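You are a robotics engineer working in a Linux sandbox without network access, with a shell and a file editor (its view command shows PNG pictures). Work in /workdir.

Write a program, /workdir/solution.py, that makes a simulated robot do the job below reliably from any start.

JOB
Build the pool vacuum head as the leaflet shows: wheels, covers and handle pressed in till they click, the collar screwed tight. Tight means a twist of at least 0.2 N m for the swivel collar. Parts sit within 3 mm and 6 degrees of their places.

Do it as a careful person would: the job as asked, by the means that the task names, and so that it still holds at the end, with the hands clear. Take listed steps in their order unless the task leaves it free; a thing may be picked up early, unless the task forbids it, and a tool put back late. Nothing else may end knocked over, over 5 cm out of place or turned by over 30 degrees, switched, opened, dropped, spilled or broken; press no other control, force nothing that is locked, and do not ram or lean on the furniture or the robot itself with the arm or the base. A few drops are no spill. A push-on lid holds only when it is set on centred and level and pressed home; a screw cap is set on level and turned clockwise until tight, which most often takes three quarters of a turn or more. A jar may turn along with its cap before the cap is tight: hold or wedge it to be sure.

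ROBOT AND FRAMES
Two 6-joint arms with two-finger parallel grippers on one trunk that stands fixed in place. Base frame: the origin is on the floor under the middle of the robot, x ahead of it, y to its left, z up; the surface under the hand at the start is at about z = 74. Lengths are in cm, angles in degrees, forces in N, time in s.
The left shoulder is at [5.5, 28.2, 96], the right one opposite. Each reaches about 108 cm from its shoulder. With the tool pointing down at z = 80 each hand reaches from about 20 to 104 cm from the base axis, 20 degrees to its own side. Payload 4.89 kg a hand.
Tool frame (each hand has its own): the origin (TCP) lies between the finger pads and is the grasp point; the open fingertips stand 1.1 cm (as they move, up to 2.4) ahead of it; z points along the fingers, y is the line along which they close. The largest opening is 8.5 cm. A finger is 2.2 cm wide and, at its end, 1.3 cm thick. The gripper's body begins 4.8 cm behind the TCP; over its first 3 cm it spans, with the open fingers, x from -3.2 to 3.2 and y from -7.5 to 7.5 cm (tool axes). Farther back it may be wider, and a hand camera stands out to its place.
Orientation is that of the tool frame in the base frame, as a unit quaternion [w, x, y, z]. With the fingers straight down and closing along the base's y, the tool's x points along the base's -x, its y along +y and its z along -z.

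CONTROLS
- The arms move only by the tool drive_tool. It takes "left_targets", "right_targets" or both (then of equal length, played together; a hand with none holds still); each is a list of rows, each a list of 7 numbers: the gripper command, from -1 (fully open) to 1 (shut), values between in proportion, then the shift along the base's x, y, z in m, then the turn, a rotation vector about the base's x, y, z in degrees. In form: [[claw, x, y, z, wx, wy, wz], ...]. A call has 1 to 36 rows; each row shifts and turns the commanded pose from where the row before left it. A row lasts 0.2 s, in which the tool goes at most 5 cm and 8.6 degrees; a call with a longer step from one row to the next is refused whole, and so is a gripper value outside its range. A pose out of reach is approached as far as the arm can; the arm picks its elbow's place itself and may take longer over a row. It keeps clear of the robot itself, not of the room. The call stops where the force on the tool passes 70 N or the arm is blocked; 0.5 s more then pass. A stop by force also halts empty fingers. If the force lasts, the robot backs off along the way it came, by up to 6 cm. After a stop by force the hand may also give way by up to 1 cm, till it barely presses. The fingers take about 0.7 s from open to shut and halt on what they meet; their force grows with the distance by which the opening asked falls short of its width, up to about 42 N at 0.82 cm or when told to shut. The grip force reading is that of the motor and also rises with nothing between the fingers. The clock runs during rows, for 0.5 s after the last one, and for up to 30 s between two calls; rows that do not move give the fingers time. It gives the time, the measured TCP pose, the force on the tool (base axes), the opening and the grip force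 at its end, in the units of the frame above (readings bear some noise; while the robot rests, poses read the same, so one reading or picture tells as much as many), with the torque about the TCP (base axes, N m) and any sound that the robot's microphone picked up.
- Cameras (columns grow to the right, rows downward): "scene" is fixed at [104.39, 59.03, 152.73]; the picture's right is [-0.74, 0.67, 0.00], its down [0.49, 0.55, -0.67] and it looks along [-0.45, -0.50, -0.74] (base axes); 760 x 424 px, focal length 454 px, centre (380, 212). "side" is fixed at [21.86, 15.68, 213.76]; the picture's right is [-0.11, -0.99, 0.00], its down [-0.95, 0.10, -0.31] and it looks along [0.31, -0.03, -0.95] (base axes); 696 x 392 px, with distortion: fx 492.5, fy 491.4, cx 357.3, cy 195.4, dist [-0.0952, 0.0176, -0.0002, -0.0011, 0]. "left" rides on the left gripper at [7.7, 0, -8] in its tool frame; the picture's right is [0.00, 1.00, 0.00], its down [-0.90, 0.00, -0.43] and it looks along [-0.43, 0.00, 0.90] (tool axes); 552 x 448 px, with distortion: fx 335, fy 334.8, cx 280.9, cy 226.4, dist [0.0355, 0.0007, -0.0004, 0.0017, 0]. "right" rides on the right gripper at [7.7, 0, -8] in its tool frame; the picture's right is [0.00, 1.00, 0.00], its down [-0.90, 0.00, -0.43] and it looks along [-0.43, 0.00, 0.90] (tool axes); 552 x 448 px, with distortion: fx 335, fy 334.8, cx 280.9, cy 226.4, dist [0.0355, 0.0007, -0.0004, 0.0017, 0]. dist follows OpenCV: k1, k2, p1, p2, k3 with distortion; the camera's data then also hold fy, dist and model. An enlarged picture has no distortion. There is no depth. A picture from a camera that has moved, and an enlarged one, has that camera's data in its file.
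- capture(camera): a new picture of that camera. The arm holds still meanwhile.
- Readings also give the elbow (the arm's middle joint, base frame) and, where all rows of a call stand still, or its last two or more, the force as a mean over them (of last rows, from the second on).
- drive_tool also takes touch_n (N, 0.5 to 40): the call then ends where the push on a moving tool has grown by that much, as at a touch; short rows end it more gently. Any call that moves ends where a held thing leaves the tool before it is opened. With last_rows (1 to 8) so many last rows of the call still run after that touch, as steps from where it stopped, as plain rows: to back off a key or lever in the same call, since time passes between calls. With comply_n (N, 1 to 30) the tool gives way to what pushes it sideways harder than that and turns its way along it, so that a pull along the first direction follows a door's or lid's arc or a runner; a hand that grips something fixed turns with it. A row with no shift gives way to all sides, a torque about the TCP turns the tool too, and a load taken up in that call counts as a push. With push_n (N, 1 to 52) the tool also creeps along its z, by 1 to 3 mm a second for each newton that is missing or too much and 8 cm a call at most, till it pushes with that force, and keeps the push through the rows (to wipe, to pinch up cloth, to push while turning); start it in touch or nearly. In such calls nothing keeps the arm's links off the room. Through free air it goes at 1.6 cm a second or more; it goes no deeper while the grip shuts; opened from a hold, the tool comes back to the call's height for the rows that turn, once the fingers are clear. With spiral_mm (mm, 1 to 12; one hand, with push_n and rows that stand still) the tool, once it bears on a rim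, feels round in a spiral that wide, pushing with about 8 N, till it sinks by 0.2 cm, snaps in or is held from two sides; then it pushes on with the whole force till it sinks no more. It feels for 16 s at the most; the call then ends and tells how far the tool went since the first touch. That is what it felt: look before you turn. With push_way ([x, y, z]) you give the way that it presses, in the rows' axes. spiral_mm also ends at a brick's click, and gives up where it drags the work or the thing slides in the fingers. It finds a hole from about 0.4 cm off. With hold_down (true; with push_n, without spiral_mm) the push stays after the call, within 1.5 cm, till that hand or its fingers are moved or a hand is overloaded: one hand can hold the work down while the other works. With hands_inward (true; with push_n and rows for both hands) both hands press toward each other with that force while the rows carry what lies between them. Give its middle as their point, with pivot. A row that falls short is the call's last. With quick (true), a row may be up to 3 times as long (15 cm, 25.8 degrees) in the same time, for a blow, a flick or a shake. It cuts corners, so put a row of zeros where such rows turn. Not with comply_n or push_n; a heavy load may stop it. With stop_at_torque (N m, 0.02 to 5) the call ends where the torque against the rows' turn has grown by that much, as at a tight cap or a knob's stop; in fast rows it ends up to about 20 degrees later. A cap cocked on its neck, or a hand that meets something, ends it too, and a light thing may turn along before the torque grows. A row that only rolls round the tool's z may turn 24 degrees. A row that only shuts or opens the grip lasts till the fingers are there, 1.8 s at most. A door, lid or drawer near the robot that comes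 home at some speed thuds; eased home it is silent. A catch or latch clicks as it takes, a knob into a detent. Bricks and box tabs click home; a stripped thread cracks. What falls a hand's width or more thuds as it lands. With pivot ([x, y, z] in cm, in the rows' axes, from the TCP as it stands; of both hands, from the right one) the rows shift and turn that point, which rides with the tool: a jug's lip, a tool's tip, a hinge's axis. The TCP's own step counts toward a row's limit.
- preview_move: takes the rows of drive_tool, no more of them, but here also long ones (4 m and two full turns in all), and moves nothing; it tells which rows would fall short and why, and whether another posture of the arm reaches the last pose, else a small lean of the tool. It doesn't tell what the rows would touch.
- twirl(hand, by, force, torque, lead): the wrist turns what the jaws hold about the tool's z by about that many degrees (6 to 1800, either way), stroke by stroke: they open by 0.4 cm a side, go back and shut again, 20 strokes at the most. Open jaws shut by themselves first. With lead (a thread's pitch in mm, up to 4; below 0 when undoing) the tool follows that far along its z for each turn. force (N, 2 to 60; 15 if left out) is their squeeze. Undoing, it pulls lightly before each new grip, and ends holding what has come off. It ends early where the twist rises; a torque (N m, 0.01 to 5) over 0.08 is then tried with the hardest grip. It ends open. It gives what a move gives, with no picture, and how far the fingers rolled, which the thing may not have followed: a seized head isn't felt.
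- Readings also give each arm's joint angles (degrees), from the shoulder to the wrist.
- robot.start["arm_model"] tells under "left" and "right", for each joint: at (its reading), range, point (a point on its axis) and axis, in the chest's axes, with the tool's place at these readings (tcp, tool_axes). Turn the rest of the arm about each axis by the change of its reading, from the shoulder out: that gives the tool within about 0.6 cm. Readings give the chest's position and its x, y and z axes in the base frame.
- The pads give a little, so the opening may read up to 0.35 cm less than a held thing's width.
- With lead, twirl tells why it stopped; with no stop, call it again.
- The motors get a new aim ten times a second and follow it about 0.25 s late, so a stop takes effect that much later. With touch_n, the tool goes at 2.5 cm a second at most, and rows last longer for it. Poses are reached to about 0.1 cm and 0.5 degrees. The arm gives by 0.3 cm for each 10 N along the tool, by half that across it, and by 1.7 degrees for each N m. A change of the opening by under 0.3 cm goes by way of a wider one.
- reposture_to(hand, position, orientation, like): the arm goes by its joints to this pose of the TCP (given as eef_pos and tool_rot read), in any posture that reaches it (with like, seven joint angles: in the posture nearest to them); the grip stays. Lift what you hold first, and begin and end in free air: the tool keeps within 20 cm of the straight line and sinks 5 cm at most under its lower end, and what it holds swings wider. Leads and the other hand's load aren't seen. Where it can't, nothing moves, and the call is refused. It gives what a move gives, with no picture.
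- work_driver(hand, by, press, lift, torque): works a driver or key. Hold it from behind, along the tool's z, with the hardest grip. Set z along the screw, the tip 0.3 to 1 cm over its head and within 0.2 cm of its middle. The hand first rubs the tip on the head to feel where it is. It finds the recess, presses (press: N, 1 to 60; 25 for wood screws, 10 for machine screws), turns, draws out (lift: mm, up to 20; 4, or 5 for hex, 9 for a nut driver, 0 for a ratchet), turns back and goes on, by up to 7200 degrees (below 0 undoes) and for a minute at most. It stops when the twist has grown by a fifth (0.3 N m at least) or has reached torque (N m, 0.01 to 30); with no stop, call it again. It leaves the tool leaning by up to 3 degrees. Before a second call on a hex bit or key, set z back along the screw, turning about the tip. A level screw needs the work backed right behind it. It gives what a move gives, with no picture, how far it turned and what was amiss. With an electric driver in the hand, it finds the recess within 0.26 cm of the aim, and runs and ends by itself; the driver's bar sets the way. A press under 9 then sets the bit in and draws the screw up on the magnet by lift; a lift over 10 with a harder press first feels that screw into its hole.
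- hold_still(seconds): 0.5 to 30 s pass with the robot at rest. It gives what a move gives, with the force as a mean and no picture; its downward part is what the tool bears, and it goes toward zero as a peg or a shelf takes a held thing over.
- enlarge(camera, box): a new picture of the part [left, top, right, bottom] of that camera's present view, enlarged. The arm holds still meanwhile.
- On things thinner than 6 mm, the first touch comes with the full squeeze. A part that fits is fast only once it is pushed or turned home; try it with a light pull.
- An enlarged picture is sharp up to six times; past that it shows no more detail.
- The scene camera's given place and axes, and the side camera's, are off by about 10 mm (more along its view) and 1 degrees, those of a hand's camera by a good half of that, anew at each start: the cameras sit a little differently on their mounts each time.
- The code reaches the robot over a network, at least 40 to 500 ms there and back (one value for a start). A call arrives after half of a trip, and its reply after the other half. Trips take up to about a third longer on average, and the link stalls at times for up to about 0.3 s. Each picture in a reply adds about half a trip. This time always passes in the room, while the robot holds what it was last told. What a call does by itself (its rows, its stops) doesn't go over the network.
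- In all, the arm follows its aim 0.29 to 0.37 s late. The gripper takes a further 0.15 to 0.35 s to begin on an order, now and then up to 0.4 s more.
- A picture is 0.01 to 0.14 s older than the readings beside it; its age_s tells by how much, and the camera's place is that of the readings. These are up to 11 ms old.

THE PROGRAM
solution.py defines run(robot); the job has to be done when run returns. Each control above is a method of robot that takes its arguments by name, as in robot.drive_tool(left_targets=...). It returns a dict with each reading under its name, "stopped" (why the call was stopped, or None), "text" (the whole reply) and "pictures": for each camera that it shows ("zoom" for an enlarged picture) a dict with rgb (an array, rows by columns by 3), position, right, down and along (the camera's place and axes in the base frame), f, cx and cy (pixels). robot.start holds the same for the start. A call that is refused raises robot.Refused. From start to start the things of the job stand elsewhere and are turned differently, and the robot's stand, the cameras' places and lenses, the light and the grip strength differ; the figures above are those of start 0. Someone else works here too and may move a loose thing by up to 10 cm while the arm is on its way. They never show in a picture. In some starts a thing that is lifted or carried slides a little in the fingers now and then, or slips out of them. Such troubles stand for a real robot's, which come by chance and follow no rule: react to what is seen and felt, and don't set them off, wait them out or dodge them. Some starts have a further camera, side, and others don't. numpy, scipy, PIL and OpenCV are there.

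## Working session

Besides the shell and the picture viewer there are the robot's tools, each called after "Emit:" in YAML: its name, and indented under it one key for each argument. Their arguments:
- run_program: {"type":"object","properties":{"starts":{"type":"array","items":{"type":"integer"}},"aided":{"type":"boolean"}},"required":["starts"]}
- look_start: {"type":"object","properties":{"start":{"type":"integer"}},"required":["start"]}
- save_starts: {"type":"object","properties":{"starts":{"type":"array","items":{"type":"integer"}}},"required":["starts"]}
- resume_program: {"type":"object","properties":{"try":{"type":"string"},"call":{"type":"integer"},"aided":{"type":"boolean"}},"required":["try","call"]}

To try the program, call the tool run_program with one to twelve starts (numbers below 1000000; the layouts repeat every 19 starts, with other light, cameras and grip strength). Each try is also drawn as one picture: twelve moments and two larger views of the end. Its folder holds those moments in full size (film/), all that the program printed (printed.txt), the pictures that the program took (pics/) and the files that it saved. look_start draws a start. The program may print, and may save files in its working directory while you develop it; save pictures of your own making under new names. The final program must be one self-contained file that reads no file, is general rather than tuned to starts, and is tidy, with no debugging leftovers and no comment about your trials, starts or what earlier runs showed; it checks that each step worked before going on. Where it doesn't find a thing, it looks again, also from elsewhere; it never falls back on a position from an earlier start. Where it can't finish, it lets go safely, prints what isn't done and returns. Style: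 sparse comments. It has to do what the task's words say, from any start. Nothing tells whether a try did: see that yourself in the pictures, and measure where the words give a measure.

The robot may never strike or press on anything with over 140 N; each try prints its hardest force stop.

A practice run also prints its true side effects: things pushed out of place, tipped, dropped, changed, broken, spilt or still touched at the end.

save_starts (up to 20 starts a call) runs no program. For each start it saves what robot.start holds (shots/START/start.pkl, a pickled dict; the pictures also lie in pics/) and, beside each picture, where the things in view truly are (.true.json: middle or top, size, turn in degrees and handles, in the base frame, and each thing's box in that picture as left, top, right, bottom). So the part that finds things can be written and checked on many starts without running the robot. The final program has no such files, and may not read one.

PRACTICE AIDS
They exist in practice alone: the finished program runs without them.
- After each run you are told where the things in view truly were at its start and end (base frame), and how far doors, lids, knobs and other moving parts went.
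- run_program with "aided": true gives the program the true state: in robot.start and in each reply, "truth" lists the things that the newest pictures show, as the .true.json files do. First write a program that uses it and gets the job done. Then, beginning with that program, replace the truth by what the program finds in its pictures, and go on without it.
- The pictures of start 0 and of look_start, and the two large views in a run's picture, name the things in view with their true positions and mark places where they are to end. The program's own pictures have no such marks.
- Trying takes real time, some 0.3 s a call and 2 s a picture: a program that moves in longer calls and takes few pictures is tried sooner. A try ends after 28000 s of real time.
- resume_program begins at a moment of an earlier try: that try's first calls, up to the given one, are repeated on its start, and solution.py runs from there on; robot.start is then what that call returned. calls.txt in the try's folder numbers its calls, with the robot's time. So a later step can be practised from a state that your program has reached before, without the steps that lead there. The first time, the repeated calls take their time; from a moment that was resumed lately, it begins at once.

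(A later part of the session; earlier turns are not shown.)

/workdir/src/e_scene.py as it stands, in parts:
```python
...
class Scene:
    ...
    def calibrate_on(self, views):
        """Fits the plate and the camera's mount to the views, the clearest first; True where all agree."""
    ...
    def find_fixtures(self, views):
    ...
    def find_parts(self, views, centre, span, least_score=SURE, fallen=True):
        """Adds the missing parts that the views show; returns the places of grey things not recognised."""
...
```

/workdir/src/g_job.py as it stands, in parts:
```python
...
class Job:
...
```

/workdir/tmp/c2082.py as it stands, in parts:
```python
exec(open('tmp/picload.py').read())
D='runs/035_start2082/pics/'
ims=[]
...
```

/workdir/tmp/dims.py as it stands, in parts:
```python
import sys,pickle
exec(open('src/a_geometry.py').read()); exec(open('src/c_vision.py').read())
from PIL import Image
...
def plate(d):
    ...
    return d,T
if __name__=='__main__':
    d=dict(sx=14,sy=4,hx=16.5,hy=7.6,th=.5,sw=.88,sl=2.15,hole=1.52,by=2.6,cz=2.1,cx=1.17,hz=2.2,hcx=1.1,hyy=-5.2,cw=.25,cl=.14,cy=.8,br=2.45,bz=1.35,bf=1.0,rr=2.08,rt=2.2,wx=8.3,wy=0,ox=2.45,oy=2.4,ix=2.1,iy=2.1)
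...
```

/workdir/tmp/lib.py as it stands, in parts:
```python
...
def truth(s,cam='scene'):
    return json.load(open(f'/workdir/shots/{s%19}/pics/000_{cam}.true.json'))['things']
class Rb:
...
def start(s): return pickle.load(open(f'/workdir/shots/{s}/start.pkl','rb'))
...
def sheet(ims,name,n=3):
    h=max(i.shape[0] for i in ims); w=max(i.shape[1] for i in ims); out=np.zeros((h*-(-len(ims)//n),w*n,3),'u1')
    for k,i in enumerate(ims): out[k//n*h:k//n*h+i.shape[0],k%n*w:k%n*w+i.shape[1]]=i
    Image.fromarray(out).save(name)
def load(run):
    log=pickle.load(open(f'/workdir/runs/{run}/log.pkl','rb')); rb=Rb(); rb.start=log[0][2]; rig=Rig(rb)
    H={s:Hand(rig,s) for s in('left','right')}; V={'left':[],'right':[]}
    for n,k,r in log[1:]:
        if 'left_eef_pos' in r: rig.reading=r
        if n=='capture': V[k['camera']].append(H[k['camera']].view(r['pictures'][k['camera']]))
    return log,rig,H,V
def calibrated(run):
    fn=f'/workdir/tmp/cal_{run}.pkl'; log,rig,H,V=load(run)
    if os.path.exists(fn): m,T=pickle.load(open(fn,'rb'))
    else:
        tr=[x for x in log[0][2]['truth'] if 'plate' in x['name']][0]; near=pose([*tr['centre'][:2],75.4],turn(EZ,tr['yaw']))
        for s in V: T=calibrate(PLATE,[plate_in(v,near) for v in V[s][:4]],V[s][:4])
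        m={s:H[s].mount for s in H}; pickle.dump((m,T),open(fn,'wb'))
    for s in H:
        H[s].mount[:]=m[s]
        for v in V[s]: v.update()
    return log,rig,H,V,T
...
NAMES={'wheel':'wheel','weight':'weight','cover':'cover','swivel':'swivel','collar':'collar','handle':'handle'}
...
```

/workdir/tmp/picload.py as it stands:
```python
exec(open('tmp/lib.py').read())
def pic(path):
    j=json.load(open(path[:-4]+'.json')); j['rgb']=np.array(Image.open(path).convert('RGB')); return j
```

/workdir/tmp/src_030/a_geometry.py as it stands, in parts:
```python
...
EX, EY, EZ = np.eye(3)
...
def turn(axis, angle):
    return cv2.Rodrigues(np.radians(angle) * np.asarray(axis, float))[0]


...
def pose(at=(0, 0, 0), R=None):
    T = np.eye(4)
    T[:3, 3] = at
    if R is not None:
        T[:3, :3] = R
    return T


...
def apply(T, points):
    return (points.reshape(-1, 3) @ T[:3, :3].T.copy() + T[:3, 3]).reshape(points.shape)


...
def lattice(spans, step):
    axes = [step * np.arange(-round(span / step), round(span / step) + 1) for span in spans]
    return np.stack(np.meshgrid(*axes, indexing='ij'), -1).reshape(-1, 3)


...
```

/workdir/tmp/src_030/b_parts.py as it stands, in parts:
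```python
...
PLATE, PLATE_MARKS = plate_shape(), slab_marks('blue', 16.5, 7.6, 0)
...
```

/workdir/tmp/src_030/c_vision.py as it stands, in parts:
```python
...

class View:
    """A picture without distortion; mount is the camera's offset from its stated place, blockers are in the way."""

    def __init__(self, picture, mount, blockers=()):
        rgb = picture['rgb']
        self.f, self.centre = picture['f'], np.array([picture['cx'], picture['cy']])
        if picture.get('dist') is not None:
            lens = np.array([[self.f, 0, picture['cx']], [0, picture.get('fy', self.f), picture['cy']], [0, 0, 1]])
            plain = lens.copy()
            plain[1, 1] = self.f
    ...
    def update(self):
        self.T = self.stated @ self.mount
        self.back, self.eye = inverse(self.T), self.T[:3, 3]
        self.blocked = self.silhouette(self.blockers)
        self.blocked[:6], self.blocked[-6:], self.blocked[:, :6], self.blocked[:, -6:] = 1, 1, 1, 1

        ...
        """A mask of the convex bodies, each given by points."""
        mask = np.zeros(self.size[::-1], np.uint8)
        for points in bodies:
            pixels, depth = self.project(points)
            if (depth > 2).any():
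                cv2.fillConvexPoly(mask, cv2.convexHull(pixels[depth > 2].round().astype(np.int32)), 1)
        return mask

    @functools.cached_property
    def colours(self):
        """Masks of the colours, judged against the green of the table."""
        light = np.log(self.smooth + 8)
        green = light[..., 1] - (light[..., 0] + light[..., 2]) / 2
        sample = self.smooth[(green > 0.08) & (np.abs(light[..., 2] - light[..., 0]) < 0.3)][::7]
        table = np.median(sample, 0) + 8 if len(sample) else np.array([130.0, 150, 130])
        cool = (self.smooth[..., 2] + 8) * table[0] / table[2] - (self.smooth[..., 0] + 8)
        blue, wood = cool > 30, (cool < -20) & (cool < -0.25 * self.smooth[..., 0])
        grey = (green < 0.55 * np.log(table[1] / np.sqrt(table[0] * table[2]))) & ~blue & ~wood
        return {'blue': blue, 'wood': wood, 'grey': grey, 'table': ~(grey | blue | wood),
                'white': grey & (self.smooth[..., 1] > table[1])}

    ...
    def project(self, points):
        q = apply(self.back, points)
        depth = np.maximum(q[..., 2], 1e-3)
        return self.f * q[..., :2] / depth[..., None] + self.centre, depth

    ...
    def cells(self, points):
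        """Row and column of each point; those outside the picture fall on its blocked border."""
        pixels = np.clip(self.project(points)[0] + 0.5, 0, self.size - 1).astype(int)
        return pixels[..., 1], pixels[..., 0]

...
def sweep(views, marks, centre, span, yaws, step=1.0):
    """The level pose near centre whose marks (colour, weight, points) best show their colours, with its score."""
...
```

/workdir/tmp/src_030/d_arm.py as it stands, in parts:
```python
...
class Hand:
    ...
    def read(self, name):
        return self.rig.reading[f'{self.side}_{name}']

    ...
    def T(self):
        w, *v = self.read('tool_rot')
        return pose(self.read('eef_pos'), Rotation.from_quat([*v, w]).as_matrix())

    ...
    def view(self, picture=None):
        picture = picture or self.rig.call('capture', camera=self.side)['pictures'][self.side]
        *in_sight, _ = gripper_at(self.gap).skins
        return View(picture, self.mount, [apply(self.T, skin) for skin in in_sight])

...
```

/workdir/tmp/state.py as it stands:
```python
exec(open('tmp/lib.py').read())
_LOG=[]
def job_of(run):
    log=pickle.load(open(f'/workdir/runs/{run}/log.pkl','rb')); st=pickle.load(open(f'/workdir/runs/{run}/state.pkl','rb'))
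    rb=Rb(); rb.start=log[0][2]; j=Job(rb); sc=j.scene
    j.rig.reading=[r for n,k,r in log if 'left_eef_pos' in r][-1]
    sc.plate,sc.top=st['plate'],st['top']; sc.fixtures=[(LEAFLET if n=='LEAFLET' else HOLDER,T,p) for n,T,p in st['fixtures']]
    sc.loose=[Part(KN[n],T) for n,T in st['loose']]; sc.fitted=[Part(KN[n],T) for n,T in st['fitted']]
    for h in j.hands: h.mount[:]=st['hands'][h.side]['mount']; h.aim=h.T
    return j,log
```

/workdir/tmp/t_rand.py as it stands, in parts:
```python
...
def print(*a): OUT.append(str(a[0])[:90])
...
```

```bash
cd /workdir && cat > tmp/casts.py <<'EOF'
exec(open('tmp/picload.py').read())
import re
def things_of(s):
    out={}
    for cam in ('scene','left','right'):
        for t in truth(s,cam): out[tuple(t['centre'])]=t
    return list(out.values())
def chroma(rgb):
    l=np.log(rgb+8); return np.array([l[...,1]-(l[...,0]+l[...,2])/2, l[...,2]-l[...,0], rgb[...,1]])
def measure(path,s):
    v=View(pic(path),np.eye(4)); th=things_of(s); res={}
    pl=[t for t in th if 'plate' in t['name']][0]; P=pose([*pl['centre'][:2],75.4],turn(EZ,pl['yaw']))
    def med(pts):
        px=v.project(pts)[0]; ok=(px>6).all(1)&(px<v.size-6).all(1)&((px[:,1]<270)|('scene' in path))
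        return chroma(np.median(v.smooth[v.cells(pts[ok])],0)) if ok.sum()>=max(4,len(pts)*.15) else np.full(3,np.nan)
    g=np.array([*pl['centre'][:2],74])+[10,0,0]+lattice((16,45,0),2)
    far=np.min([np.linalg.norm(g[:,:2]-t['centre'][:2],axis=1)-max(t['size'][:2])/2 for t in th],0)>3
    res['table']=med(g[far]); res['plate']=med(apply(P,lattice((14,6,0),1)))
    h=[t for t in th if 'holder' in t['name']]
    res['wood']=med(apply(pose([*h[0]['centre'][:2],75.3],turn(EZ,h[0]['yaw'])),lattice((4,4,0),1))) if h else np.full(3,np.nan)
    res['white']=med(np.vstack([np.array([*t['centre'][:2],76.3])+lattice((1,1,0),.5) for t in th if 'cover' in t['name']]))
    return res
rows={}
for d in sorted(glob.glob('runs/*start*'))+sorted(glob.glob('shots/*')):
    s=int(re.findall(r'\d+',d)[-1])
    for cam in ('left','right','scene'):
        p=f'{d}/pics/000_{cam}.png'
        if (s,cam) not in rows and os.path.exists(p) and (d.startswith('shots') or int(d[5:8])>=18 and s>=1000): rows[s,cam]=(p,measure(p,s))
pickle.dump(rows,open('tmp/casts.pkl','wb'))
import matplotlib; matplotlib.use('Agg')
EOF
sed -i '$d' tmp/casts.py; python3 tmp/casts.py 2>&1 | tail -3; python3 - <<'EOF'
import pickle,numpy as np
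np.set_printoptions(suppress=True,linewidth=200,precision=2)
rows=pickle.load(open('/workdir/tmp/casts.pkl','rb'))
for cams in (('left','right'),('scene',)):
    R={k:v[1] for k,v in rows.items() if k[1] in cams}
    print(cams,len(R))
    for c in ('table','plate','wood','white'):
        a=np.array([r[c] for r in R.values()])
        for j,n in enumerate(('green','cool','G')): print(' ',c,n,np.nanpercentile(a[:,j],[0,1,5,25,50,75,95,99,100]))
    for c in ('plate','wood','white'):
        a=np.array([r[c]-r['table'] for r in R.values()])
        for j,n in enumerate(('green','cool')): print('  rel',c,n,np.nanpercentile(a[:,j],[0,1,5,25,50,75,95,99,100]))
    o=sorted([(r['table'][1],k) for k,r in R.items() if np.isfinite(r['table'][1])])
    for _,k in o[:5]+o[-5:]: print('   ',k,R[k]['table'],R[k]['white'],R[k]['plate'])
EOF
```

```text
('left', 'right') 222
  table green [0.11 0.11 0.12 0.13 0.14 0.15 0.17 0.18 0.18]
  table cool [-0.16 -0.15 -0.09 -0.04  0.03  0.06  0.11  0.16  0.17]
  table G [ 79.83 103.8  112.95 129.93 142.24 159.8  176.16 190.55 191.26]
  plate green [-0.08 -0.07 -0.06 -0.03 -0.01  0.02  0.04  0.05  0.07]
  plate cool [0.31 0.36 0.42 0.57 0.76 0.9  0.99 1.03 1.09]
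  plate G [ 76.91  92.47 101.28 119.63 134.8  152.06 175.99 193.54 216.38]
  wood green [-0.02 -0.02 -0.    0.02  0.03  0.04  0.06  0.07  0.1 ]
  wood cool [-0.64 -0.64 -0.62 -0.54 -0.5  -0.44 -0.35 -0.26 -0.11]
  wood G [ 89.3   91.39  94.04 108.2  118.65 132.52 149.07 156.25 160.19]
  white green [-0.   -0.    0.    0.01  0.01  0.02  0.04  0.04  0.05]
  white cool [-0.13 -0.13 -0.12 -0.09 -0.03 -0.    0.05  0.07  0.07]
  white G [129.92 150.96 189.69 211.6  240.22 254.49 254.81 254.82 254.82]
  rel plate green [-0.2  -0.19 -0.18 -0.16 -0.14 -0.12 -0.1  -0.09 -0.09]
  rel plate cool [0.58 0.6  0.64 0.74 0.86 0.89 0.94 0.96 0.97]
  rel wood green [-0.14 -0.14 -0.14 -0.14 -0.13 -0.12 -0.12 -0.12 -0.11]
  rel wood cool [-0.59 -0.59 -0.59 -0.56 -0.49 -0.45 -0.41 -0.38 -0.37]
  rel white green [-0.15 -0.15 -0.14 -0.13 -0.13 -0.13 -0.11 -0.1  -0.1 ]
  rel white cool [-0.13 -0.12 -0.11 -0.09 -0.07 -0.05  0.    0.1   0.12]
    (2039, 'right') [  0.13  -0.16 168.38] [  0.02  -0.03 254.68] [  0.02   0.73 144.36]
    (2084, 'right') [  0.12  -0.15 156.23] [nan nan nan] [  0.01   0.71 127.78]
    (5003, 'right') [  0.13  -0.11 176.56] [nan nan nan] [  0.03   0.84 135.14]
    (2026, 'right') [  0.14  -0.1  163.15] [nan nan nan] [  0.02   0.8  126.24]
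    (2078, 'right') [  0.13  -0.09 154.44] [  0.03  -0.09 251.97] [  0.01   0.72 134.68]
    (2072, 'right') [  0.15   0.11 131.2 ] [  0.02   0.03 240.19] [  0.     0.94 116.78]
    (2091, 'right') [  0.15   0.13 128.6 ] [nan nan nan] [  0.01   1.   108.67]
    (2090, 'right') [  0.15   0.14 134.21] [  0.02   0.03 205.18] [ -0.03   0.82 131.77]
    (2071, 'right') [  0.15   0.16 129.42] [  0.02   0.07 189.86] [ -0.03   0.78 138.68]
    (2077, 'right') [  0.12   0.17 139.42] [  0.     0.06 231.25] [  0.     1.08 110.3 ]
('scene',) 111
  table green [0.1  0.11 0.11 0.13 0.14 0.15 0.16 0.17 0.18]
  table cool [-0.19 -0.15 -0.09 -0.03  0.02  0.07  0.13  0.17  0.27]
  table G [ 94.88  96.14 114.88 136.01 148.95 159.89 176.27 183.83 189.29]
  plate green [-0.06 -0.06 -0.04 -0.01  0.01  0.03  0.06  0.08  0.1 ]
  plate cool [0.47 0.55 0.62 0.76 0.86 0.93 1.01 1.07 1.1 ]
  plate G [ 75.62  82.63  95.19 109.73 121.1  130.99 146.05 163.1  173.08]
  wood green [-0.02 -0.02 -0.01  0.01  0.03  0.04  0.06  0.09  0.1 ]
  wood cool [-0.75 -0.73 -0.67 -0.53 -0.44 -0.38 -0.26 -0.19  0.07]
  wood G [ 50.85  73.04  88.79 112.02 124.99 135.99 157.36 168.29 253.26]
  white green [-0.02 -0.01 -0.    0.01  0.02  0.03  0.12  0.15  0.16]
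  white cool [-0.28 -0.16 -0.14 -0.08 -0.03 -0.    0.08  0.12  0.15]
  white G [ 87.42  95.89 112.78 189.25 228.42 245.25 254.66 254.75 254.88]
  rel plate green [-0.19 -0.19 -0.18 -0.15 -0.13 -0.11 -0.09 -0.06 -0.05]
  rel plate cool [0.46 0.5  0.58 0.76 0.84 0.9  0.97 1.   1.01]
  rel wood green [-0.15 -0.14 -0.14 -0.12 -0.12 -0.1  -0.08 -0.05 -0.05]
  rel wood cool [-0.63 -0.62 -0.59 -0.54 -0.47 -0.42 -0.35 -0.26  0.1 ]
  rel white green [-0.16 -0.15 -0.14 -0.13 -0.12 -0.11 -0.02 -0.    0.  ]
  rel white cool [-0.13 -0.12 -0.12 -0.09 -0.07 -0.04  0.01  0.05  0.08]
    (2049, 'scene') [  0.13  -0.19 115.79] [  0.    -0.28 198.58] [-0.05  0.61 97.15]
    (5019, 'scene') [  0.14  -0.15 165.76] [  0.05  -0.1  253.51] [  0.05   0.73 130.83]
    (2067, 'scene') [  0.13  -0.14 160.58] [  0.01  -0.14 240.32] [  0.03   0.78 121.64]
    (5003, 'scene') [  0.13  -0.11 161.98] [  0.01  -0.05 243.77] [  0.     0.69 133.54]
    (2063, 'scene') [  0.13  -0.09 143.69] [  0.01  -0.15 235.52] [  0.01   0.73 116.13]
    (2059, 'scene') [  0.13   0.14 159.84] [  0.01   0.02 246.01] [  0.01   0.92 129.19]
    (2035, 'scene') [  0.15   0.16 136.25] [  0.15   0.12 130.31] [ -0.03   0.67 123.4 ]
    (10, 'scene') [  0.16   0.17 166.55] [  0.02   0.04 254.69] [ -0.     0.68 173.08]
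    (2090, 'scene') [  0.14   0.17 153.97] [  0.02   0.05 214.69] [  0.02   0.97 134.54]
    (2061, 'scene') [  0.15   0.27 176.51] [  0.03   0.15 216.67] [  0.05   1.07 140.47]
```

Emit:
save_starts:
  starts: [5020,5021,5022,5023,5024,5025,5026,5027,5028,5029,5030,5031,5032,5033,5034,5035,5036,5037,5038,5039]

```text
shots/5020: start.pkl, pics/000_scene.true.json, pics/000_right.true.json, pics/000_left.true.json, pics/000_side.true.json
shots/5021: start.pkl, pics/000_scene.true.json, pics/000_right.true.json, pics/000_left.true.json, pics/000_side.true.json
shots/5022: start.pkl, pics/000_scene.true.json, pics/000_right.true.json, pics/000_left.true.json, pics/000_side.true.json
shots/5023: start.pkl, pics/000_scene.true.json, pics/000_right.true.json, pics/000_left.true.json, pics/000_side.true.json
shots/5024: start.pkl, pics/000_scene.true.json, pics/000_right.true.json, pics/000_left.true.json, pics/000_side.true.json
shots/5025: start.pkl, pics/000_scene.true.json, pics/000_right.true.json, pics/000_left.true.json, pics/000_side.true.json
shots/5026: start.pkl, pics/000_scene.true.json, pics/000_right.true.json, pics/000_left.true.json, pics/000_side.true.json
shots/5027: start.pkl, pics/000_scene.true.json, pics/000_right.true.json, pics/000_left.true.json, pics/000_side.true.json
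shots/5028: start.pkl, pics/000_scene.true.json, pics/000_right.true.json, pics/000_left.true.json, pics/000_side.true.json
shots/5029: start.pkl, pics/000_scene.true.json, pics/000_right.true.json, pics/000_left.true.json, pics/000_side.true.json
shots/5030: start.pkl, pics/000_scene.true.json, pics/000_right.true.json, pics/000_left.true.json, pics/000_side.true.json
shots/5031: start.pkl, pics/000_scene.true.json, pics/000_right.true.json, pics/000_left.true.json, pics/000_side.true.json
shots/5032: start.pkl, pics/000_scene.true.json, pics/000_right.true.json, pics/000_left.true.json, pics/000_side.true.json
shots/5033: start.pkl, pics/000_scene.true.json, pics/000_right.true.json, pics/000_left.true.json, pics/000_side.true.json
shots/5034: start.pkl, pics/000_scene.true.json, pics/000_right.true.json, pics/000_left.true.json, pics/000_side.true.json
shots/5035: start.pkl, pics/000_scene.true.json, pics/000_right.true.json, pics/000_left.true.json, pics/000_side.true.json
shots/5036: start.pkl, pics/000_scene.true.json, pics/000_right.true.json, pics/000_left.true.json, pics/000_side.true.json
shots/5037: start.pkl, pics/000_scene.true.json, pics/000_right.true.json, pics/000_left.true.json, pics/000_side.true.json
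shots/5038: start.pkl, pics/000_scene.true.json, pics/000_right.true.json, pics/000_left.true.json, pics/000_side.true.json
shots/5039: start.pkl, pics/000_scene.true.json, pics/000_right.true.json, pics/000_left.true.json, pics/000_side.true.json
```

Emit:
save_starts:
  starts: [5040,5041,5042,5043,5044,5045,5046,5047,5048,5049,5050,5051,5052,5053,5054,5055,5056,5057,5058,5059]

```text
shots/5040: start.pkl, pics/000_scene.true.json, pics/000_right.true.json, pics/000_left.true.json, pics/000_side.true.json
shots/5041: start.pkl, pics/000_scene.true.json, pics/000_right.true.json, pics/000_left.true.json, pics/000_side.true.json
shots/5042: start.pkl, pics/000_scene.true.json, pics/000_right.true.json, pics/000_left.true.json, pics/000_side.true.json
shots/5043: start.pkl, pics/000_scene.true.json, pics/000_right.true.json, pics/000_left.true.json, pics/000_side.true.json
shots/5044: start.pkl, pics/000_scene.true.json, pics/000_right.true.json, pics/000_left.true.json, pics/000_side.true.json
shots/5045: start.pkl, pics/000_scene.true.json, pics/000_right.true.json, pics/000_left.true.json, pics/000_side.true.json
shots/5046: start.pkl, pics/000_scene.true.json, pics/000_right.true.json, pics/000_left.true.json, pics/000_side.true.json
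shots/5047: start.pkl, pics/000_scene.true.json, pics/000_right.true.json, pics/000_left.true.json, pics/000_side.true.json
shots/5048: start.pkl, pics/000_scene.true.json, pics/000_right.true.json, pics/000_left.true.json, pics/000_side.true.json
shots/5049: start.pkl, pics/000_scene.true.json, pics/000_right.true.json, pics/000_left.true.json, pics/000_side.true.json
shots/5050: start.pkl, pics/000_scene.true.json, pics/000_right.true.json, pics/000_left.true.json, pics/000_side.true.json
shots/5051: start.pkl, pics/000_scene.true.json, pics/000_right.true.json, pics/000_left.true.json, pics/000_side.true.json
shots/5052: start.pkl, pics/000_scene.true.json, pics/000_right.true.json, pics/000_left.true.json, pics/000_side.true.json
shots/5053: start.pkl, pics/000_scene.true.json, pics/000_right.true.json, pics/000_left.true.json, pics/000_side.true.json
shots/5054: start.pkl, pics/000_scene.true.json, pics/000_right.true.json, pics/000_left.true.json, pics/000_side.true.json
shots/5055: start.pkl, pics/000_scene.true.json, pics/000_right.true.json, pics/000_left.true.json, pics/000_side.true.json
shots/5056: start.pkl, pics/000_scene.true.json, pics/000_right.true.json, pics/000_left.true.json, pics/000_side.true.json
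shots/5057: start.pkl, pics/000_scene.true.json, pics/000_right.true.json, pics/000_left.true.json, pics/000_side.true.json
shots/5058: start.pkl, pics/000_scene.true.json, pics/000_right.true.json, pics/000_left.true.json, pics/000_side.true.json
shots/5059: start.pkl, pics/000_scene.true.json, pics/000_right.true.json, pics/000_left.true.json, pics/000_side.true.json
```

Emit:
save_starts:
  starts: [5060,5061,5062,5063,5064,5065,5066,5067,5068,5069,5070,5071,5072,5073,5074,5075,5076,5077,5078,5079]

```text
shots/5060: start.pkl, pics/000_scene.true.json, pics/000_right.true.json, pics/000_left.true.json, pics/000_side.true.json
shots/5061: start.pkl, pics/000_scene.true.json, pics/000_right.true.json, pics/000_left.true.json, pics/000_side.true.json
shots/5062: start.pkl, pics/000_scene.true.json, pics/000_right.true.json, pics/000_left.true.json, pics/000_side.true.json
shots/5063: start.pkl, pics/000_scene.true.json, pics/000_right.true.json, pics/000_left.true.json, pics/000_side.true.json
shots/5064: start.pkl, pics/000_scene.true.json, pics/000_right.true.json, pics/000_left.true.json, pics/000_side.true.json
shots/5065: start.pkl, pics/000_scene.true.json, pics/000_right.true.json, pics/000_left.true.json, pics/000_side.true.json
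shots/5066: start.pkl, pics/000_scene.true.json, pics/000_right.true.json, pics/000_left.true.json, pics/000_side.true.json
shots/5067: start.pkl, pics/000_scene.true.json, pics/000_right.true.json, pics/000_left.true.json, pics/000_side.true.json
shots/5068: start.pkl, pics/000_scene.true.json, pics/000_right.true.json, pics/000_left.true.json, pics/000_side.true.json
shots/5069: start.pkl, pics/000_scene.true.json, pics/000_right.true.json, pics/000_left.true.json, pics/000_side.true.json
shots/5070: start.pkl, pics/000_scene.true.json, pics/000_right.true.json, pics/000_left.true.json, pics/000_side.true.json
shots/5071: start.pkl, pics/000_scene.true.json, pics/000_right.true.json, pics/000_left.true.json, pics/000_side.true.json
shots/5072: start.pkl, pics/000_scene.true.json, pics/000_right.true.json, pics/000_left.true.json, pics/000_side.true.json
shots/5073: start.pkl, pics/000_scene.true.json, pics/000_right.true.json, pics/000_left.true.json, pics/000_side.true.json
shots/5074: start.pkl, pics/000_scene.true.json, pics/000_right.true.json, pics/000_left.true.json, pics/000_side.true.json
shots/5075: start.pkl, pics/000_scene.true.json, pics/000_right.true.json, pics/000_left.true.json, pics/000_side.true.json
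shots/5076: start.pkl, pics/000_scene.true.json, pics/000_right.true.json, pics/000_left.true.json, pics/000_side.true.json
shots/5077: start.pkl, pics/000_scene.true.json, pics/000_right.true.json, pics/000_left.true.json, pics/000_side.true.json
shots/5078: start.pkl, pics/000_scene.true.json, pics/000_right.true.json, pics/000_left.true.json, pics/000_side.true.json
shots/5079: start.pkl, pics/000_scene.true.json, pics/000_right.true.json, pics/000_left.true.json, pics/000_side.true.json
```

Emit:
save_starts:
  starts: [5080,5081,5082,5083,5084,5085,5086,5087,5088,5089,5090,5091,5092,5093,5094,5095,5096,5097,5098,5099]

```text
shots/5080: start.pkl, pics/000_scene.true.json, pics/000_right.true.json, pics/000_left.true.json, pics/000_side.true.json
shots/5081: start.pkl, pics/000_scene.true.json, pics/000_right.true.json, pics/000_left.true.json, pics/000_side.true.json
shots/5082: start.pkl, pics/000_scene.true.json, pics/000_right.true.json, pics/000_left.true.json, pics/000_side.true.json
shots/5083: start.pkl, pics/000_scene.true.json, pics/000_right.true.json, pics/000_left.true.json, pics/000_side.true.json
shots/5084: start.pkl, pics/000_scene.true.json, pics/000_right.true.json, pics/000_left.true.json, pics/000_side.true.json
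shots/5085: start.pkl, pics/000_scene.true.json, pics/000_right.true.json, pics/000_left.true.json, pics/000_side.true.json
shots/5086: start.pkl, pics/000_scene.true.json, pics/000_right.true.json, pics/000_left.true.json, pics/000_side.true.json
shots/5087: start.pkl, pics/000_scene.true.json, pics/000_right.true.json, pics/000_left.true.json, pics/000_side.true.json
shots/5088: start.pkl, pics/000_scene.true.json, pics/000_right.true.json, pics/000_left.true.json, pics/000_side.true.json
shots/5089: start.pkl, pics/000_scene.true.json, pics/000_right.true.json, pics/000_left.true.json, pics/000_side.true.json
shots/5090: start.pkl, pics/000_scene.true.json, pics/000_right.true.json, pics/000_left.true.json, pics/000_side.true.json
shots/5091: start.pkl, pics/000_scene.true.json, pics/000_right.true.json, pics/000_left.true.json, pics/000_side.true.json
shots/5092: start.pkl, pics/000_scene.true.json, pics/000_right.true.json, pics/000_left.true.json, pics/000_side.true.json
shots/5093: start.pkl, pics/000_scene.true.json, pics/000_right.true.json, pics/000_left.true.json, pics/000_side.true.json
shots/5094: start.pkl, pics/000_scene.true.json, pics/000_right.true.json, pics/000_left.true.json, pics/000_side.true.json
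shots/5095: start.pkl, pics/000_scene.true.json, pics/000_right.true.json, pics/000_left.true.json, pics/000_side.true.json
shots/5096: start.pkl, pics/000_scene.true.json, pics/000_right.true.json, pics/000_left.true.json, pics/000_side.true.json
shots/5097: start.pkl, pics/000_scene.true.json, pics/000_right.true.json, pics/000_left.true.json, pics/000_side.true.json
shots/5098: start.pkl, pics/000_scene.true.json, pics/000_right.true.json, pics/000_left.true.json, pics/000_side.true.json
shots/5099: start.pkl, pics/000_scene.true.json, pics/000_right.true.json, pics/000_left.true.json, pics/000_side.true.json
```

```bash
cd /workdir && cat > tmp/casts2.py <<'EOF'
exec(open('tmp/picload.py').read())
import re
def table_colour(rgb):
    patches=cv2.resize(rgb.astype(np.float32),None,fx=1/8,fy=1/8,interpolation=cv2.INTER_AREA).reshape(-1,3)
    green=np.log(patches+8)@[-0.5,1,-0.5]
    top=green>np.percentile(green,95)-0.03
    return np.median(patches[top],0),top
def props(p):
    rgb=np.array(Image.open(p).convert('RGB')); t,top=table_colour(rgb); l=np.log(t+8)
    g=rgb[...,1].astype(np.float32); h,w=g.shape
    m=cv2.resize(np.uint8(top.reshape(round(h/8),round(w/8))),(w,h),interpolation=cv2.INTER_NEAREST); m=cv2.erode(m,np.ones((9,9)))>0
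    noise=np.std((g-cv2.GaussianBlur(g,(0,0),2))[m]) if m.any() else np.nan
    def gr(s): b=cv2.GaussianBlur(g,(0,0),s); return np.percentile(np.hypot(cv2.Sobel(b,-1,1,0),cv2.Sobel(b,-1,0,1)),99.5)
    return [l@[-.5,1,-.5],l[2]-l[0],t[1],noise,gr(.5)/gr(2.5),top.mean(),(rgb.min(2)>250).mean()]
rows={}
for d in sorted(glob.glob('runs/*start*'))+sorted(glob.glob('shots/*')):
    s=int(re.findall(r'\d+',d)[-1])
    for cam in ('left','right','scene','side'):
        p=f'{d}/pics/000_{cam}.png'
        if (s,cam) not in rows and os.path.exists(p): rows[s,cam]=(p,np.array(props(p)))
pickle.dump(rows,open('tmp/casts2.pkl','wb'))
np.set_printoptions(precision=2)
for cams in (('left','right'),('scene','side')):
    R={k:v[1] for k,v in rows.items() if k[1] in cams}; a=np.array(list(R.values())); K=list(R)
    print(cams,len(R))
    for j,n in enumerate('green cool G noise sharp share clipped'.split()):
        o=np.argsort(np.nan_to_num(a[:,j],nan=np.nanmedian(a[:,j])))
        print(' ',n,np.nanpercentile(a[:,j],[5,50,95]),'low',*[f'{K[i][0]}{K[i][1][:2]}={a[i,j]:.2f}' for i in o[:4]],'high',*[f'{K[i][0]}{K[i][1][:2]}={a[i,j]:.2f}' for i in o[-4:]])
EOF
python3 tmp/casts2.py
```

```text
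('left', 'right') 382
  green [0.12 0.14 0.17] low 5064ri=0.10 2036le=0.10 2040ri=0.11 5081le=0.11 high 2053le=0.18 5090ri=0.18 17ri=0.18 2082le=0.20
  cool [-0.09  0.03  0.13] low 2084ri=-0.15 2039ri=-0.15 6le=-0.14 5063le=-0.13 high 2090le=0.18 2061ri=0.18 2077ri=0.18 2082le=0.48
  G [116.83 149.19 185.94] low 5014ri=84.78 5052ri=104.56 17ri=106.20 2091le=108.05 high 2le=208.73 5082le=209.38 5072ri=210.56 2051ri=211.78
  noise [0.86 1.11 2.28] low 2053ri=0.79 2091ri=0.79 5014le=0.79 5071le=0.80 high 5072ri=3.17 5096ri=3.31 10le=3.79 5082le=3.98
  sharp [1.98 2.4  2.77] low 10ri=1.79 5014le=1.82 5086le=1.82 4ri=1.83 high 14ri=2.88 5027le=2.90 2045le=2.90 5058le=2.92
  share [0.29 0.42 0.61] low 5091le=0.22 10le=0.23 5034le=0.23 2070ri=0.25 high 5025ri=0.68 5047ri=0.69 2052ri=0.69 5004ri=0.73
  clipped [0.   0.   0.02] low 2022le=0.00 2060le=0.00 2061ri=0.00 2063le=0.00 high 2043le=0.04 0le=0.04 5002le=0.04 2031ri=0.05
('scene', 'side') 382
  green [0.12 0.14 0.17] low 5053sc=0.09 5081sc=0.09 5027si=0.10 2077sc=0.10 high 2060sc=0.18 5022sc=0.18 5092si=0.18 5015si=0.18
  cool [-0.08  0.03  0.14] low 5076si=-0.27 2049sc=-0.19 5019sc=-0.15 5045sc=-0.15 high 5053sc=0.19 2079si=0.20 2082si=0.24 2061sc=0.28
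  G [107.52 140.79 171.51] low 2056si=86.61 5054si=89.72 2052sc=91.42 5052si=92.91 high 5049sc=184.39 5035sc=185.05 2065sc=187.96 5064sc=193.00
  noise [1.04 1.38 3.07] low 5047si=0.95 5026si=0.95 2036si=0.95 2059si=0.96 high 2050sc=4.40 5082sc=5.61 5070sc=10.62 5016sc=11.99
  sharp [2.44 2.83 3.42] low 5016si=2.28 5020si=2.33 5093si=2.35 5045si=2.36 high 5031sc=3.71 0sc=3.75 12sc=3.76 5076sc=3.82
  share [0.13 0.22 0.31] low 5070sc=0.09 2056si=0.10 17si=0.10 5055sc=0.10 high 5046sc=0.33 2024sc=0.34 5033sc=0.34 5035sc=0.35
  clipped [0.   0.01 0.05] low 5094si=0.00 2025sc=0.00 2024si=0.00 5095sc=0.00 high 2034sc=0.07 5088sc=0.07 5009si=0.07 2044sc=0.08
```

```bash
cd /workdir && cp -r src tmp/src_035 && python3 - <<'EOF'
p='src/c_vision.py'; s=open(p).read()
a=s.index('        """Masks of the colours, judged'); b=s.index('    @functools.cached_property\n    def edge_distances')
s=s[:a]+'''        """Masks of the colours, with the camera's cast taken out by the table, the greenest thing in sight."""
        patches = cv2.resize(self.smooth, None, fx=1 / 8, fy=1 / 8, interpolation=cv2.INTER_AREA).reshape(-1, 3)
        greens = greenness(patches)
        gains = TABLE_COLOUR / (np.median(patches[greens > np.percentile(greens, 95) - 0.03], 0) + 1)
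        glaring = self.smooth.max(2, keepdims=True) > 250
        rgb = np.minimum(self.smooth * gains, np.where(glaring, 255 * gains.min(), np.inf))
        cool = rgb[..., 2] - rgb[..., 0]
        blue, wood = cool > 30, (cool < -20) & (cool < -0.25 * rgb[..., 0])
        grey = (greenness(rgb) < 0.55 * greenness(TABLE_COLOUR)) & ~blue & ~wood
        return {'blue': blue, 'wood': wood, 'grey': grey, 'table': ~(grey | blue | wood),
                'white': grey & (rgb[..., 1] > TABLE_COLOUR[1] + 8)}

'''+s[b:]
s=s.replace('''class View:
''','''TABLE_COLOUR = np.array([126.0, 146, 126])


def greenness(rgb):
    return np.log(rgb + 8) @ [-0.5, 1, -0.5]


class View:
''',1)
open(p,'w').write(s)
EOF
sed -n 1,14p src/c_vision.py
cat > tmp/t_col.py <<'EOF'
exec(open('tmp/picload.py').read())
def old(v):
    light = np.log(v.smooth + 8)
    green = light[..., 1] - (light[..., 0] + light[..., 2]) / 2
    sample = v.smooth[(green > 0.08) & (np.abs(light[..., 2] - light[..., 0]) < 0.3)][::7]
    table = np.median(sample, 0) + 8 if len(sample) else np.array([130.0, 150, 130])
    cool = (v.smooth[..., 2] + 8) * table[0] / table[2] - (v.smooth[..., 0] + 8)
    blue, wood = cool > 30, (cool < -20) & (cool < -0.25 * v.smooth[..., 0])
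    grey = (green < 0.55 * np.log(table[1] / np.sqrt(table[0] * table[2]))) & ~blue & ~wood
    return {'blue': blue, 'wood': wood, 'grey': grey, 'table': ~(grey | blue | wood), 'white': grey & (v.smooth[..., 1] > table[1])}
def est(v):
    patches = cv2.resize(v.smooth, None, fx=1 / 8, fy=1 / 8, interpolation=cv2.INTER_AREA).reshape(-1, 3); g=greenness(patches)
    top=g > np.percentile(g, 95) - 0.03; t=np.median(patches[top],0); return [greenness(t),np.log((t[2]+8)/(t[0]+8)),t[1],top.mean()]
if __name__=='__main__':
  R=[]
  for d in sorted(glob.glob('runs/03[0-5]_start20*')):
    for cam in ('left','right'):
        E=[];F=sorted(glob.glob(d+f'/pics/*_{cam}.png'))[::2]; D=[]
        for f in F:
            v=View(pic(f),np.eye(4)); E.append(est(v)); o=old(v); ok=v.smooth[...,1]>45; ok[280:]=False
            D.append([(o[k]!=v.colours[k])[ok].mean() for k in ('blue','wood','grey','white')])
        E=np.array(E); dev=E-np.median(E,0)
        for f,e,x,dd in zip(F,E,dev,D): R.append((f,e[3],abs(x[0]),abs(x[1]),*dd))
  for j,n in enumerate('share dgreen dcool blue wood grey white'.split(),1):
    Q=[r for r in R if j<4 or 'start2082/pics' not in r[0] or 'right' in r[0]]
    Q.sort(key=lambda r:r[j]*(-1 if j==1 else 1)); print(n,len(Q),np.percentile([r[j] for r in Q],[50,99]).round(3),[(r[0][5:].replace('/pics','').replace('_start',':'),round(r[j],3)) for r in Q[-3:]])
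EOF
time python3 tmp/t_col.py
```

```text
# ---------------------------------------------------------------- vision

TABLE_COLOUR = np.array([126.0, 146, 126])


def greenness(rgb):
    return np.log(rgb + 8) @ [-0.5, 1, -0.5]


class View:
    """A picture without distortion; mount is the camera's offset from its stated place, blockers are in the way."""

share 2021 [0.392 0.803] [('031:2052/213_left.png', 0.122), ('032:2066/199_right.png', 0.118), ('035:2090/205_left.png', 0.111)]
dgreen 2021 [0.003 0.014] [('035:2090/000_right.png', 0.018), ('035:2088/017_left.png', 0.018), ('031:2051/280_left.png', 0.018)]
dcool 2021 [0.008 0.042] [('035:2089/156_right.png', 0.055), ('032:2066/117_right.png', 0.056), ('032:2060/063_right.png', 0.058)]
blue 2010 [0.001 0.031] [('035:2084/141_right.png', 0.066), ('035:2088/011_left.png', 0.073), ('035:2089/000_right.png', 0.073)]
wood 2010 [0.    0.001] [('035:2088/114_left.png', 0.003), ('035:2088/150_left.png', 0.004), ('032:2067/208_left.png', 0.005)]
grey 2010 [0.003 0.032] [('035:2089/000_right.png', 0.068), ('035:2084/141_right.png', 0.068), ('035:2088/011_left.png', 0.072)]
white 2010 [0.001 0.012] [('032:2060/205_right.png', 0.044), ('030:2037/198_right.png', 0.057), ('035:2084/141_right.png', 0.067)]
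real	1m3.921s
user	0m59.979s
sys	0m5.182s
```

```bash
cd /workdir && cat > tmp/t_col2.py <<'EOF'
__name__='x'
exec(open('tmp/t_col.py').read())
def paint(c):
    im=np.zeros((*c['blue'].shape,3),'u1')
    for k,col in dict(table=(0,90,0),blue=(0,0,255),wood=(160,90,0),grey=(130,130,130),white=(255,255,255)).items(): im[c[k]]=col
    return im
ims=[]
for f in sys.argv[1:]:
    v=View(pic(f),np.eye(4))
    ims+=[cv2.resize(x,(276,224),interpolation=cv2.INTER_AREA) for x in (np.uint8(v.smooth),paint(old(v)),paint(v.colours))]
sheet(ims,'tmp/col2.png',6)
EOF
python3 tmp/t_col2.py runs/035_start2084/pics/141_right.png runs/035_start2088/pics/011_left.png runs/035_start2089/pics/000_right.png runs/030_start2037/pics/198_right.png runs/035_start2082/pics/000_left.png runs/035_start2082/pics/011_left.png shots/5014/pics/000_right.png shots/5082/pics/000_left.png shots/5072/pics/000_right.png shots/5016/pics/000_scene.png
```

```text
(no output)
```

View /workdir/tmp/col2.png

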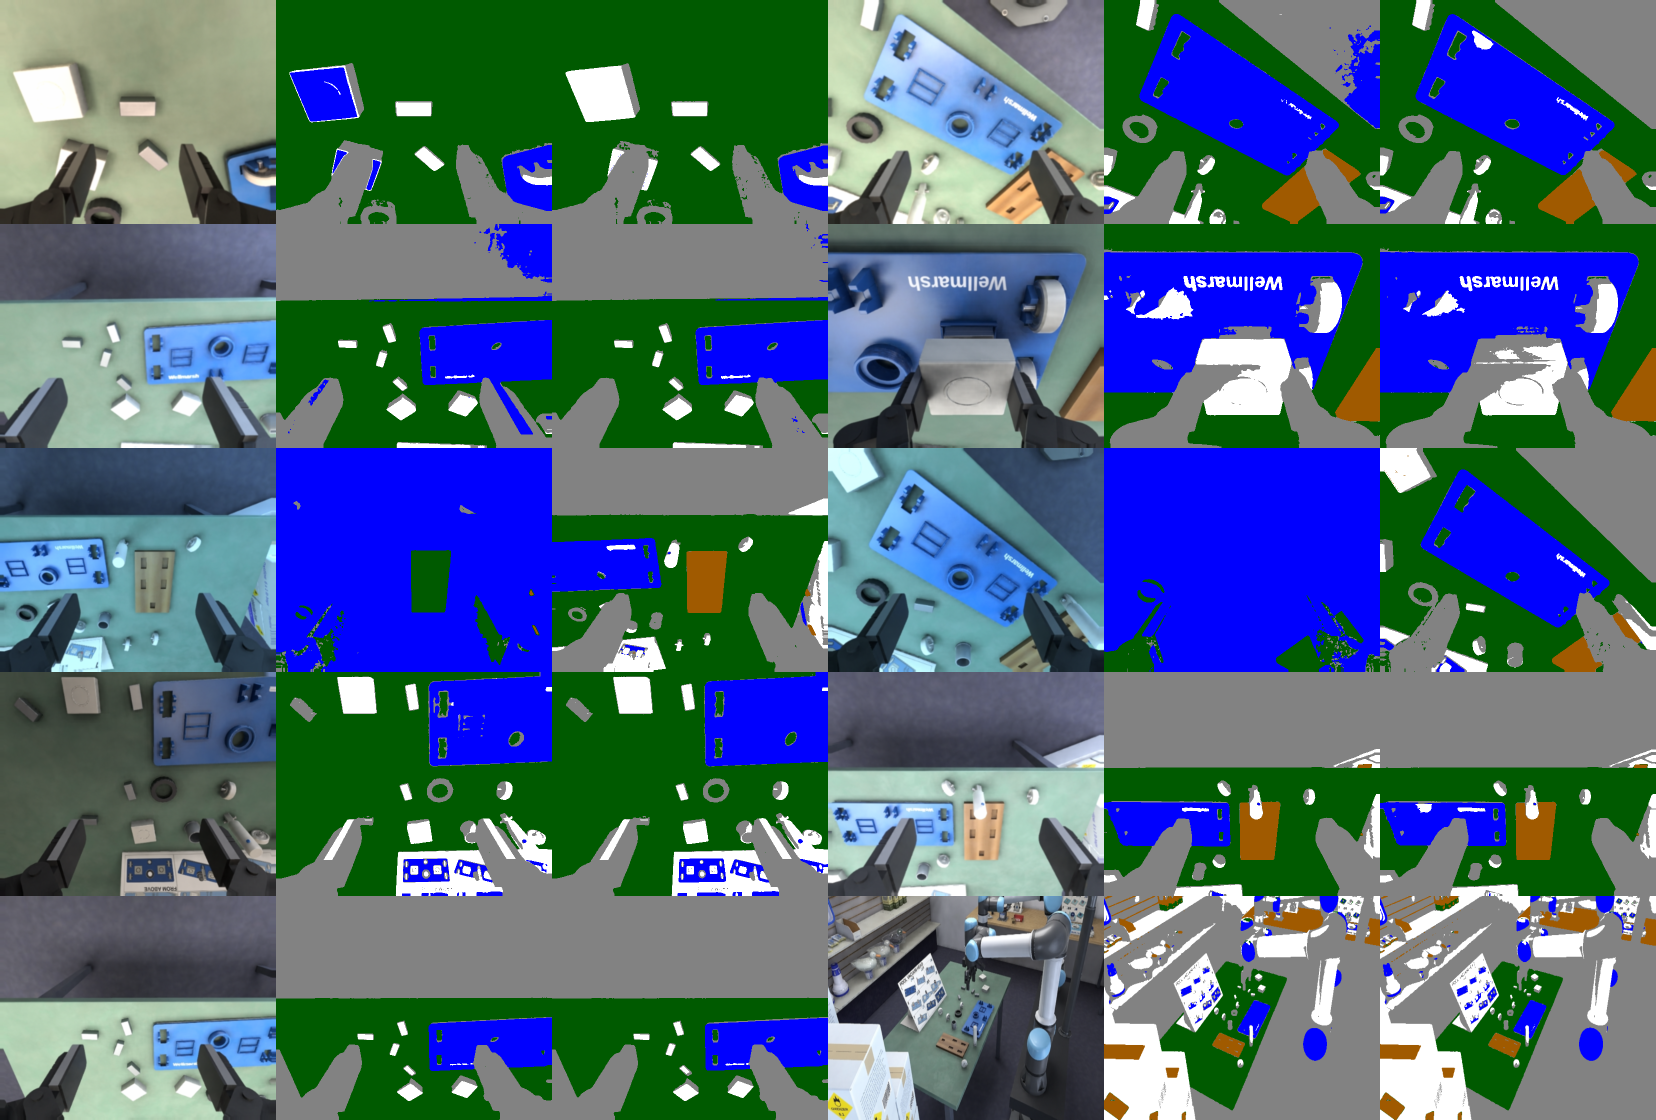

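```bash
cd /workdir && cat tmp/t_re.py | head -40; cat > tmp/t_deg.py <<'EOF'
exec(open('tmp/lib.py').read())
_LOG=[]; OUT=[]
def DEBUG(*a): OUT.append(a)
rng=np.random.default_rng(0)
def degrade(rgb,mode):
    x=rgb.astype(np.float32)
    if mode=='cyan': x*=[.72,1.02,1.15]
    if mode=='orange': x*=[1.2,1,.72]
    if mode=='magenta': x*=[1.1,.92,1.1]
    if mode=='green': x*=[.88,1.08,.88]
    if mode=='dark': x=x*.5+rng.normal(0,1.5,x.shape)
    if mode=='bright': x*=1.45
    if mode=='blur': x=cv2.GaussianBlur(x,(0,0),1.2)
    if mode=='grain': x+=rng.normal(0,6,x.shape)
    return np.clip(x,0,255).round().astype('u1')
def things_of(s):
    out={}
    for cam in ('scene','left','right'):
        for t in truth(s,cam): out[tuple(t['centre'])]=t
    return list(out.values())
def survey(run,mode):
    log=pickle.load(open(f'runs/{run}/log.pkl','rb')); rb=Rb(); rb.start=log[0][2]; j=Job(rb); H={h.side:h for h in j.hands}; V={'left':[],'right':[]}
    def dp(p): return {**p,'rgb':degrade(p['rgb'],mode)}
    P=rb.start['pictures']; sc=j.scene
    sc.plate,s0=sweep([h.view(dp(P[h.side])) for h in j.hands]+[View(dp(P['scene']),np.eye(4))],PLATE_MARKS,np.array([65,0,75.4]),50,range(0,180,5))
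    for n,k,r in log[1:]:
        if 'left_eef_pos' in r: j.rig.reading=r
        if n=='capture' and k['camera'] in H and len(V[k['camera']])<8: V[k['camera']].append(H[k['camera']].view(dp(r['pictures'][k['camera']])))
    OUT.clear(); oks=[]
    for s in V:
        oks.append(sc.calibrate_on(V[s][:4]))
        for v in V[s]: v.update()
    cal=[float(a[-1].min()) for a in OUT if a[0]=='calibrated']
    views=V['left']+V['right']; sc.find_fixtures(views); leads=sc.find_parts(views,sc.plate[:3,3]+8*EX,60,fallen=False)
    fx=[round(float(a[-1]),2) for a in OUT if a[0]=='fixture']
    th=[t for t in things_of(int(run.split('start')[1])) if t['name'].split()[-1] in NAMES]
    good=sum(any(p.kind.name==t['name'].split()[-1] and np.linalg.norm(p.T[:3,3]-t['centre'])<.5 for t in th) for p in sc.loose)
    print(run[-4:],f'{mode:8s} spot {s0:.2f} cal',oks,np.round(cal,2),'fix',fx,'parts',good,'of',len(sc.loose),'leads',len(leads),flush=True)
for run in sys.argv[2:]:
    for mode in sys.argv[1].split(','):
        try: survey(run,mode)
        except Exception as e: print(run,mode,'EXC',repr(e)[:100])
EOF
M=none,cyan,orange,magenta,green,dark,bright,blur,grain
(OMP_NUM_THREADS=1 python3 tmp/t_deg.py $M 030_start2040 031_start2051 > tmp/deg_a.txt 2>&1 &) ; OMP_NUM_THREADS=1 timeout 550 python3 tmp/t_deg.py $M 032_start2062 031_start2047 > tmp/deg_b.txt 2>&1; sleep 15; cat tmp/deg_a.txt tmp/deg_b.txt
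```

```text
exec(open('tmp/state.py').read())
_D=DEBUG
for run in sys.argv[1:]:
    DEBUG=lambda *a:0
    j,log=job_of(run); sc=j.scene; s=int(run.split('start')[1]); n=[i for i,(n,k,r) in enumerate(log) if n=='capture'][15]
    tr=truth(s); P=[t for t in tr if 'plate' in t['name']][0]
    sc.plate=pose([*P['centre'][:2],sc.plate[2,3]],turn(EZ,P['yaw']))
    V=[mk() for i,h,mk,r in replay(run) if i<=n]
    sc.loose,sc.fitted=[],[]; t=time.time(); sc.find_fixtures(V); d=sc.find_parts(V,sc.plate[:3,3]+8*EX,60,fallen=False)
    print(run,len(V),len(sc.loose),'doubts',len(d),'%.0fs'%(time.time()-t),end=' '); compare(sc,tr)
2040 none     spot 0.77 cal [True, True] [0.71 0.68] fix [0.72, 0.91] parts 13 of 13 leads 0
2040 cyan     spot 0.76 cal [True, True] [0.68 0.67] fix [0.71, 0.91] parts 13 of 13 leads 1
2040 orange   spot 0.77 cal [True, True] [0.72 0.68] fix [0.71, 0.91] parts 13 of 13 leads 0
2040 magenta  spot 0.77 cal [True, True] [0.71 0.68] fix [0.71, 0.91] parts 13 of 13 leads 0
2040 green    spot 0.77 cal [True, True] [0.71 0.68] fix [0.72, 0.91] parts 13 of 13 leads 0
2040 dark     spot 0.77 cal [True, True] [0.68 0.65] fix [0.72, 0.91] parts 13 of 13 leads 0
2040 bright   spot 0.67 cal [True, True] [0.69 0.67] fix [0.5, 0.79] parts 13 of 13 leads 7
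2040 blur     spot 0.78 cal [True, True] [0.6  0.61] fix [0.73, 0.91] parts 12 of 12 leads 3
2040 grain    spot 0.78 cal [True, True] [0.71 0.68] fix [0.73, 0.91] parts 13 of 13 leads 0
2051 none     spot 0.73 cal [True, True] [0.65 0.64] fix [0.72, 0.91] parts 13 of 13 leads 0
2051 cyan     spot 0.72 cal [True, True] [0.64 0.61] fix [0.71, 0.91] parts 13 of 13 leads 0
2051 orange   spot 0.73 cal [True, True] [0.65 0.68] fix [0.71, 0.91] parts 13 of 13 leads 0
2051 magenta  spot 0.72 cal [True, True] [0.65 0.62] fix [0.7, 0.91] parts 13 of 13 leads 0
2051 green    spot 0.72 cal [True, True] [0.65 0.64] fix [0.71, 0.91] parts 13 of 13 leads 0
2051 dark     spot 0.73 cal [True, True] [0.63 0.6 ] fix [0.71, 0.91] parts 12 of 12 leads 3
2051 bright   spot 0.46 cal [True, True] [0.63 0.55 0.66 0.66] fix [0.15, 0.8] parts 3 of 3 leads 5
2051 blur     spot 0.74 cal [True, True] [0.59 0.57] fix [0.72, 0.91] parts 11 of 11 leads 5
2051 grain    spot 0.73 cal [True, True] [0.65 0.64] fix [0.71, 0.91] parts 13 of 13 leads 0
2062 none     spot 0.59 cal [True, True] [0.6  0.65] fix [0.79, 0.91] parts 13 of 13 leads 0
2062 cyan     spot 0.59 cal [True, True] [0.58 0.64] fix [0.78, 0.91] parts 13 of 13 leads 0
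2062 orange   spot 0.60 cal [True, True] [0.61 0.66] fix [0.77, 0.91] parts 13 of 13 leads 0
2062 magenta  spot 0.59 cal [True, True] [0.6  0.65] fix [0.78, 0.91] parts 13 of 13 leads 0
2062 green    spot 0.59 cal [True, True] [0.59 0.64] fix [0.79, 0.91] parts 13 of 13 leads 0
2062 dark     spot 0.59 cal [True, True] [0.54 0.6 ] fix [0.79, 0.91] parts 13 of 13 leads 0
2062 bright   spot 0.59 cal [True, True] [0.59 0.65] fix [0.78, 0.91] parts 12 of 12 leads 4
2062 blur     spot 0.60 cal [True, True] [0.53 0.53] fix [0.74, 0.91] parts 12 of 12 leads 3
2062 grain    spot 0.59 cal [True, True] [0.59 0.64] fix [0.79, 0.91] parts 13 of 13 leads 0
2047 none     spot 0.52 cal [True, True] [0.64 0.61] fix [0.74, 0.88] parts 13 of 13 leads 0
2047 cyan     spot 0.49 cal [True, True] [0.61 0.6 ] fix [0.75, 0.88] parts 13 of 13 leads 0
2047 orange   spot 0.52 cal [True, True] [0.65 0.62] fix [0.74, 0.88] parts 13 of 13 leads 0
2047 magenta  spot 0.50 cal [True, True] [0.63 0.61] fix [0.73, 0.88] parts 13 of 13 leads 0
2047 green    spot 0.52 cal [True, True] [0.64 0.61] fix [0.74, 0.88] parts 13 of 13 leads 0
2047 dark     spot 0.51 cal [True, True] [0.62 0.58] fix [0.76, 0.88] parts 12 of 12 leads 2
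2047 bright   spot 0.41 cal [True, True] [0.62 0.6 ] fix [0.58, 0.63] parts 9 of 9 leads 9
2047 blur     spot 0.52 cal [True, True] [0.58 0.55] fix [0.76, 0.89] parts 11 of 11 leads 2
2047 grain    spot 0.52 cal [True, True] [0.64 0.61] fix [0.76, 0.88] parts 13 of 13 leads 0
```

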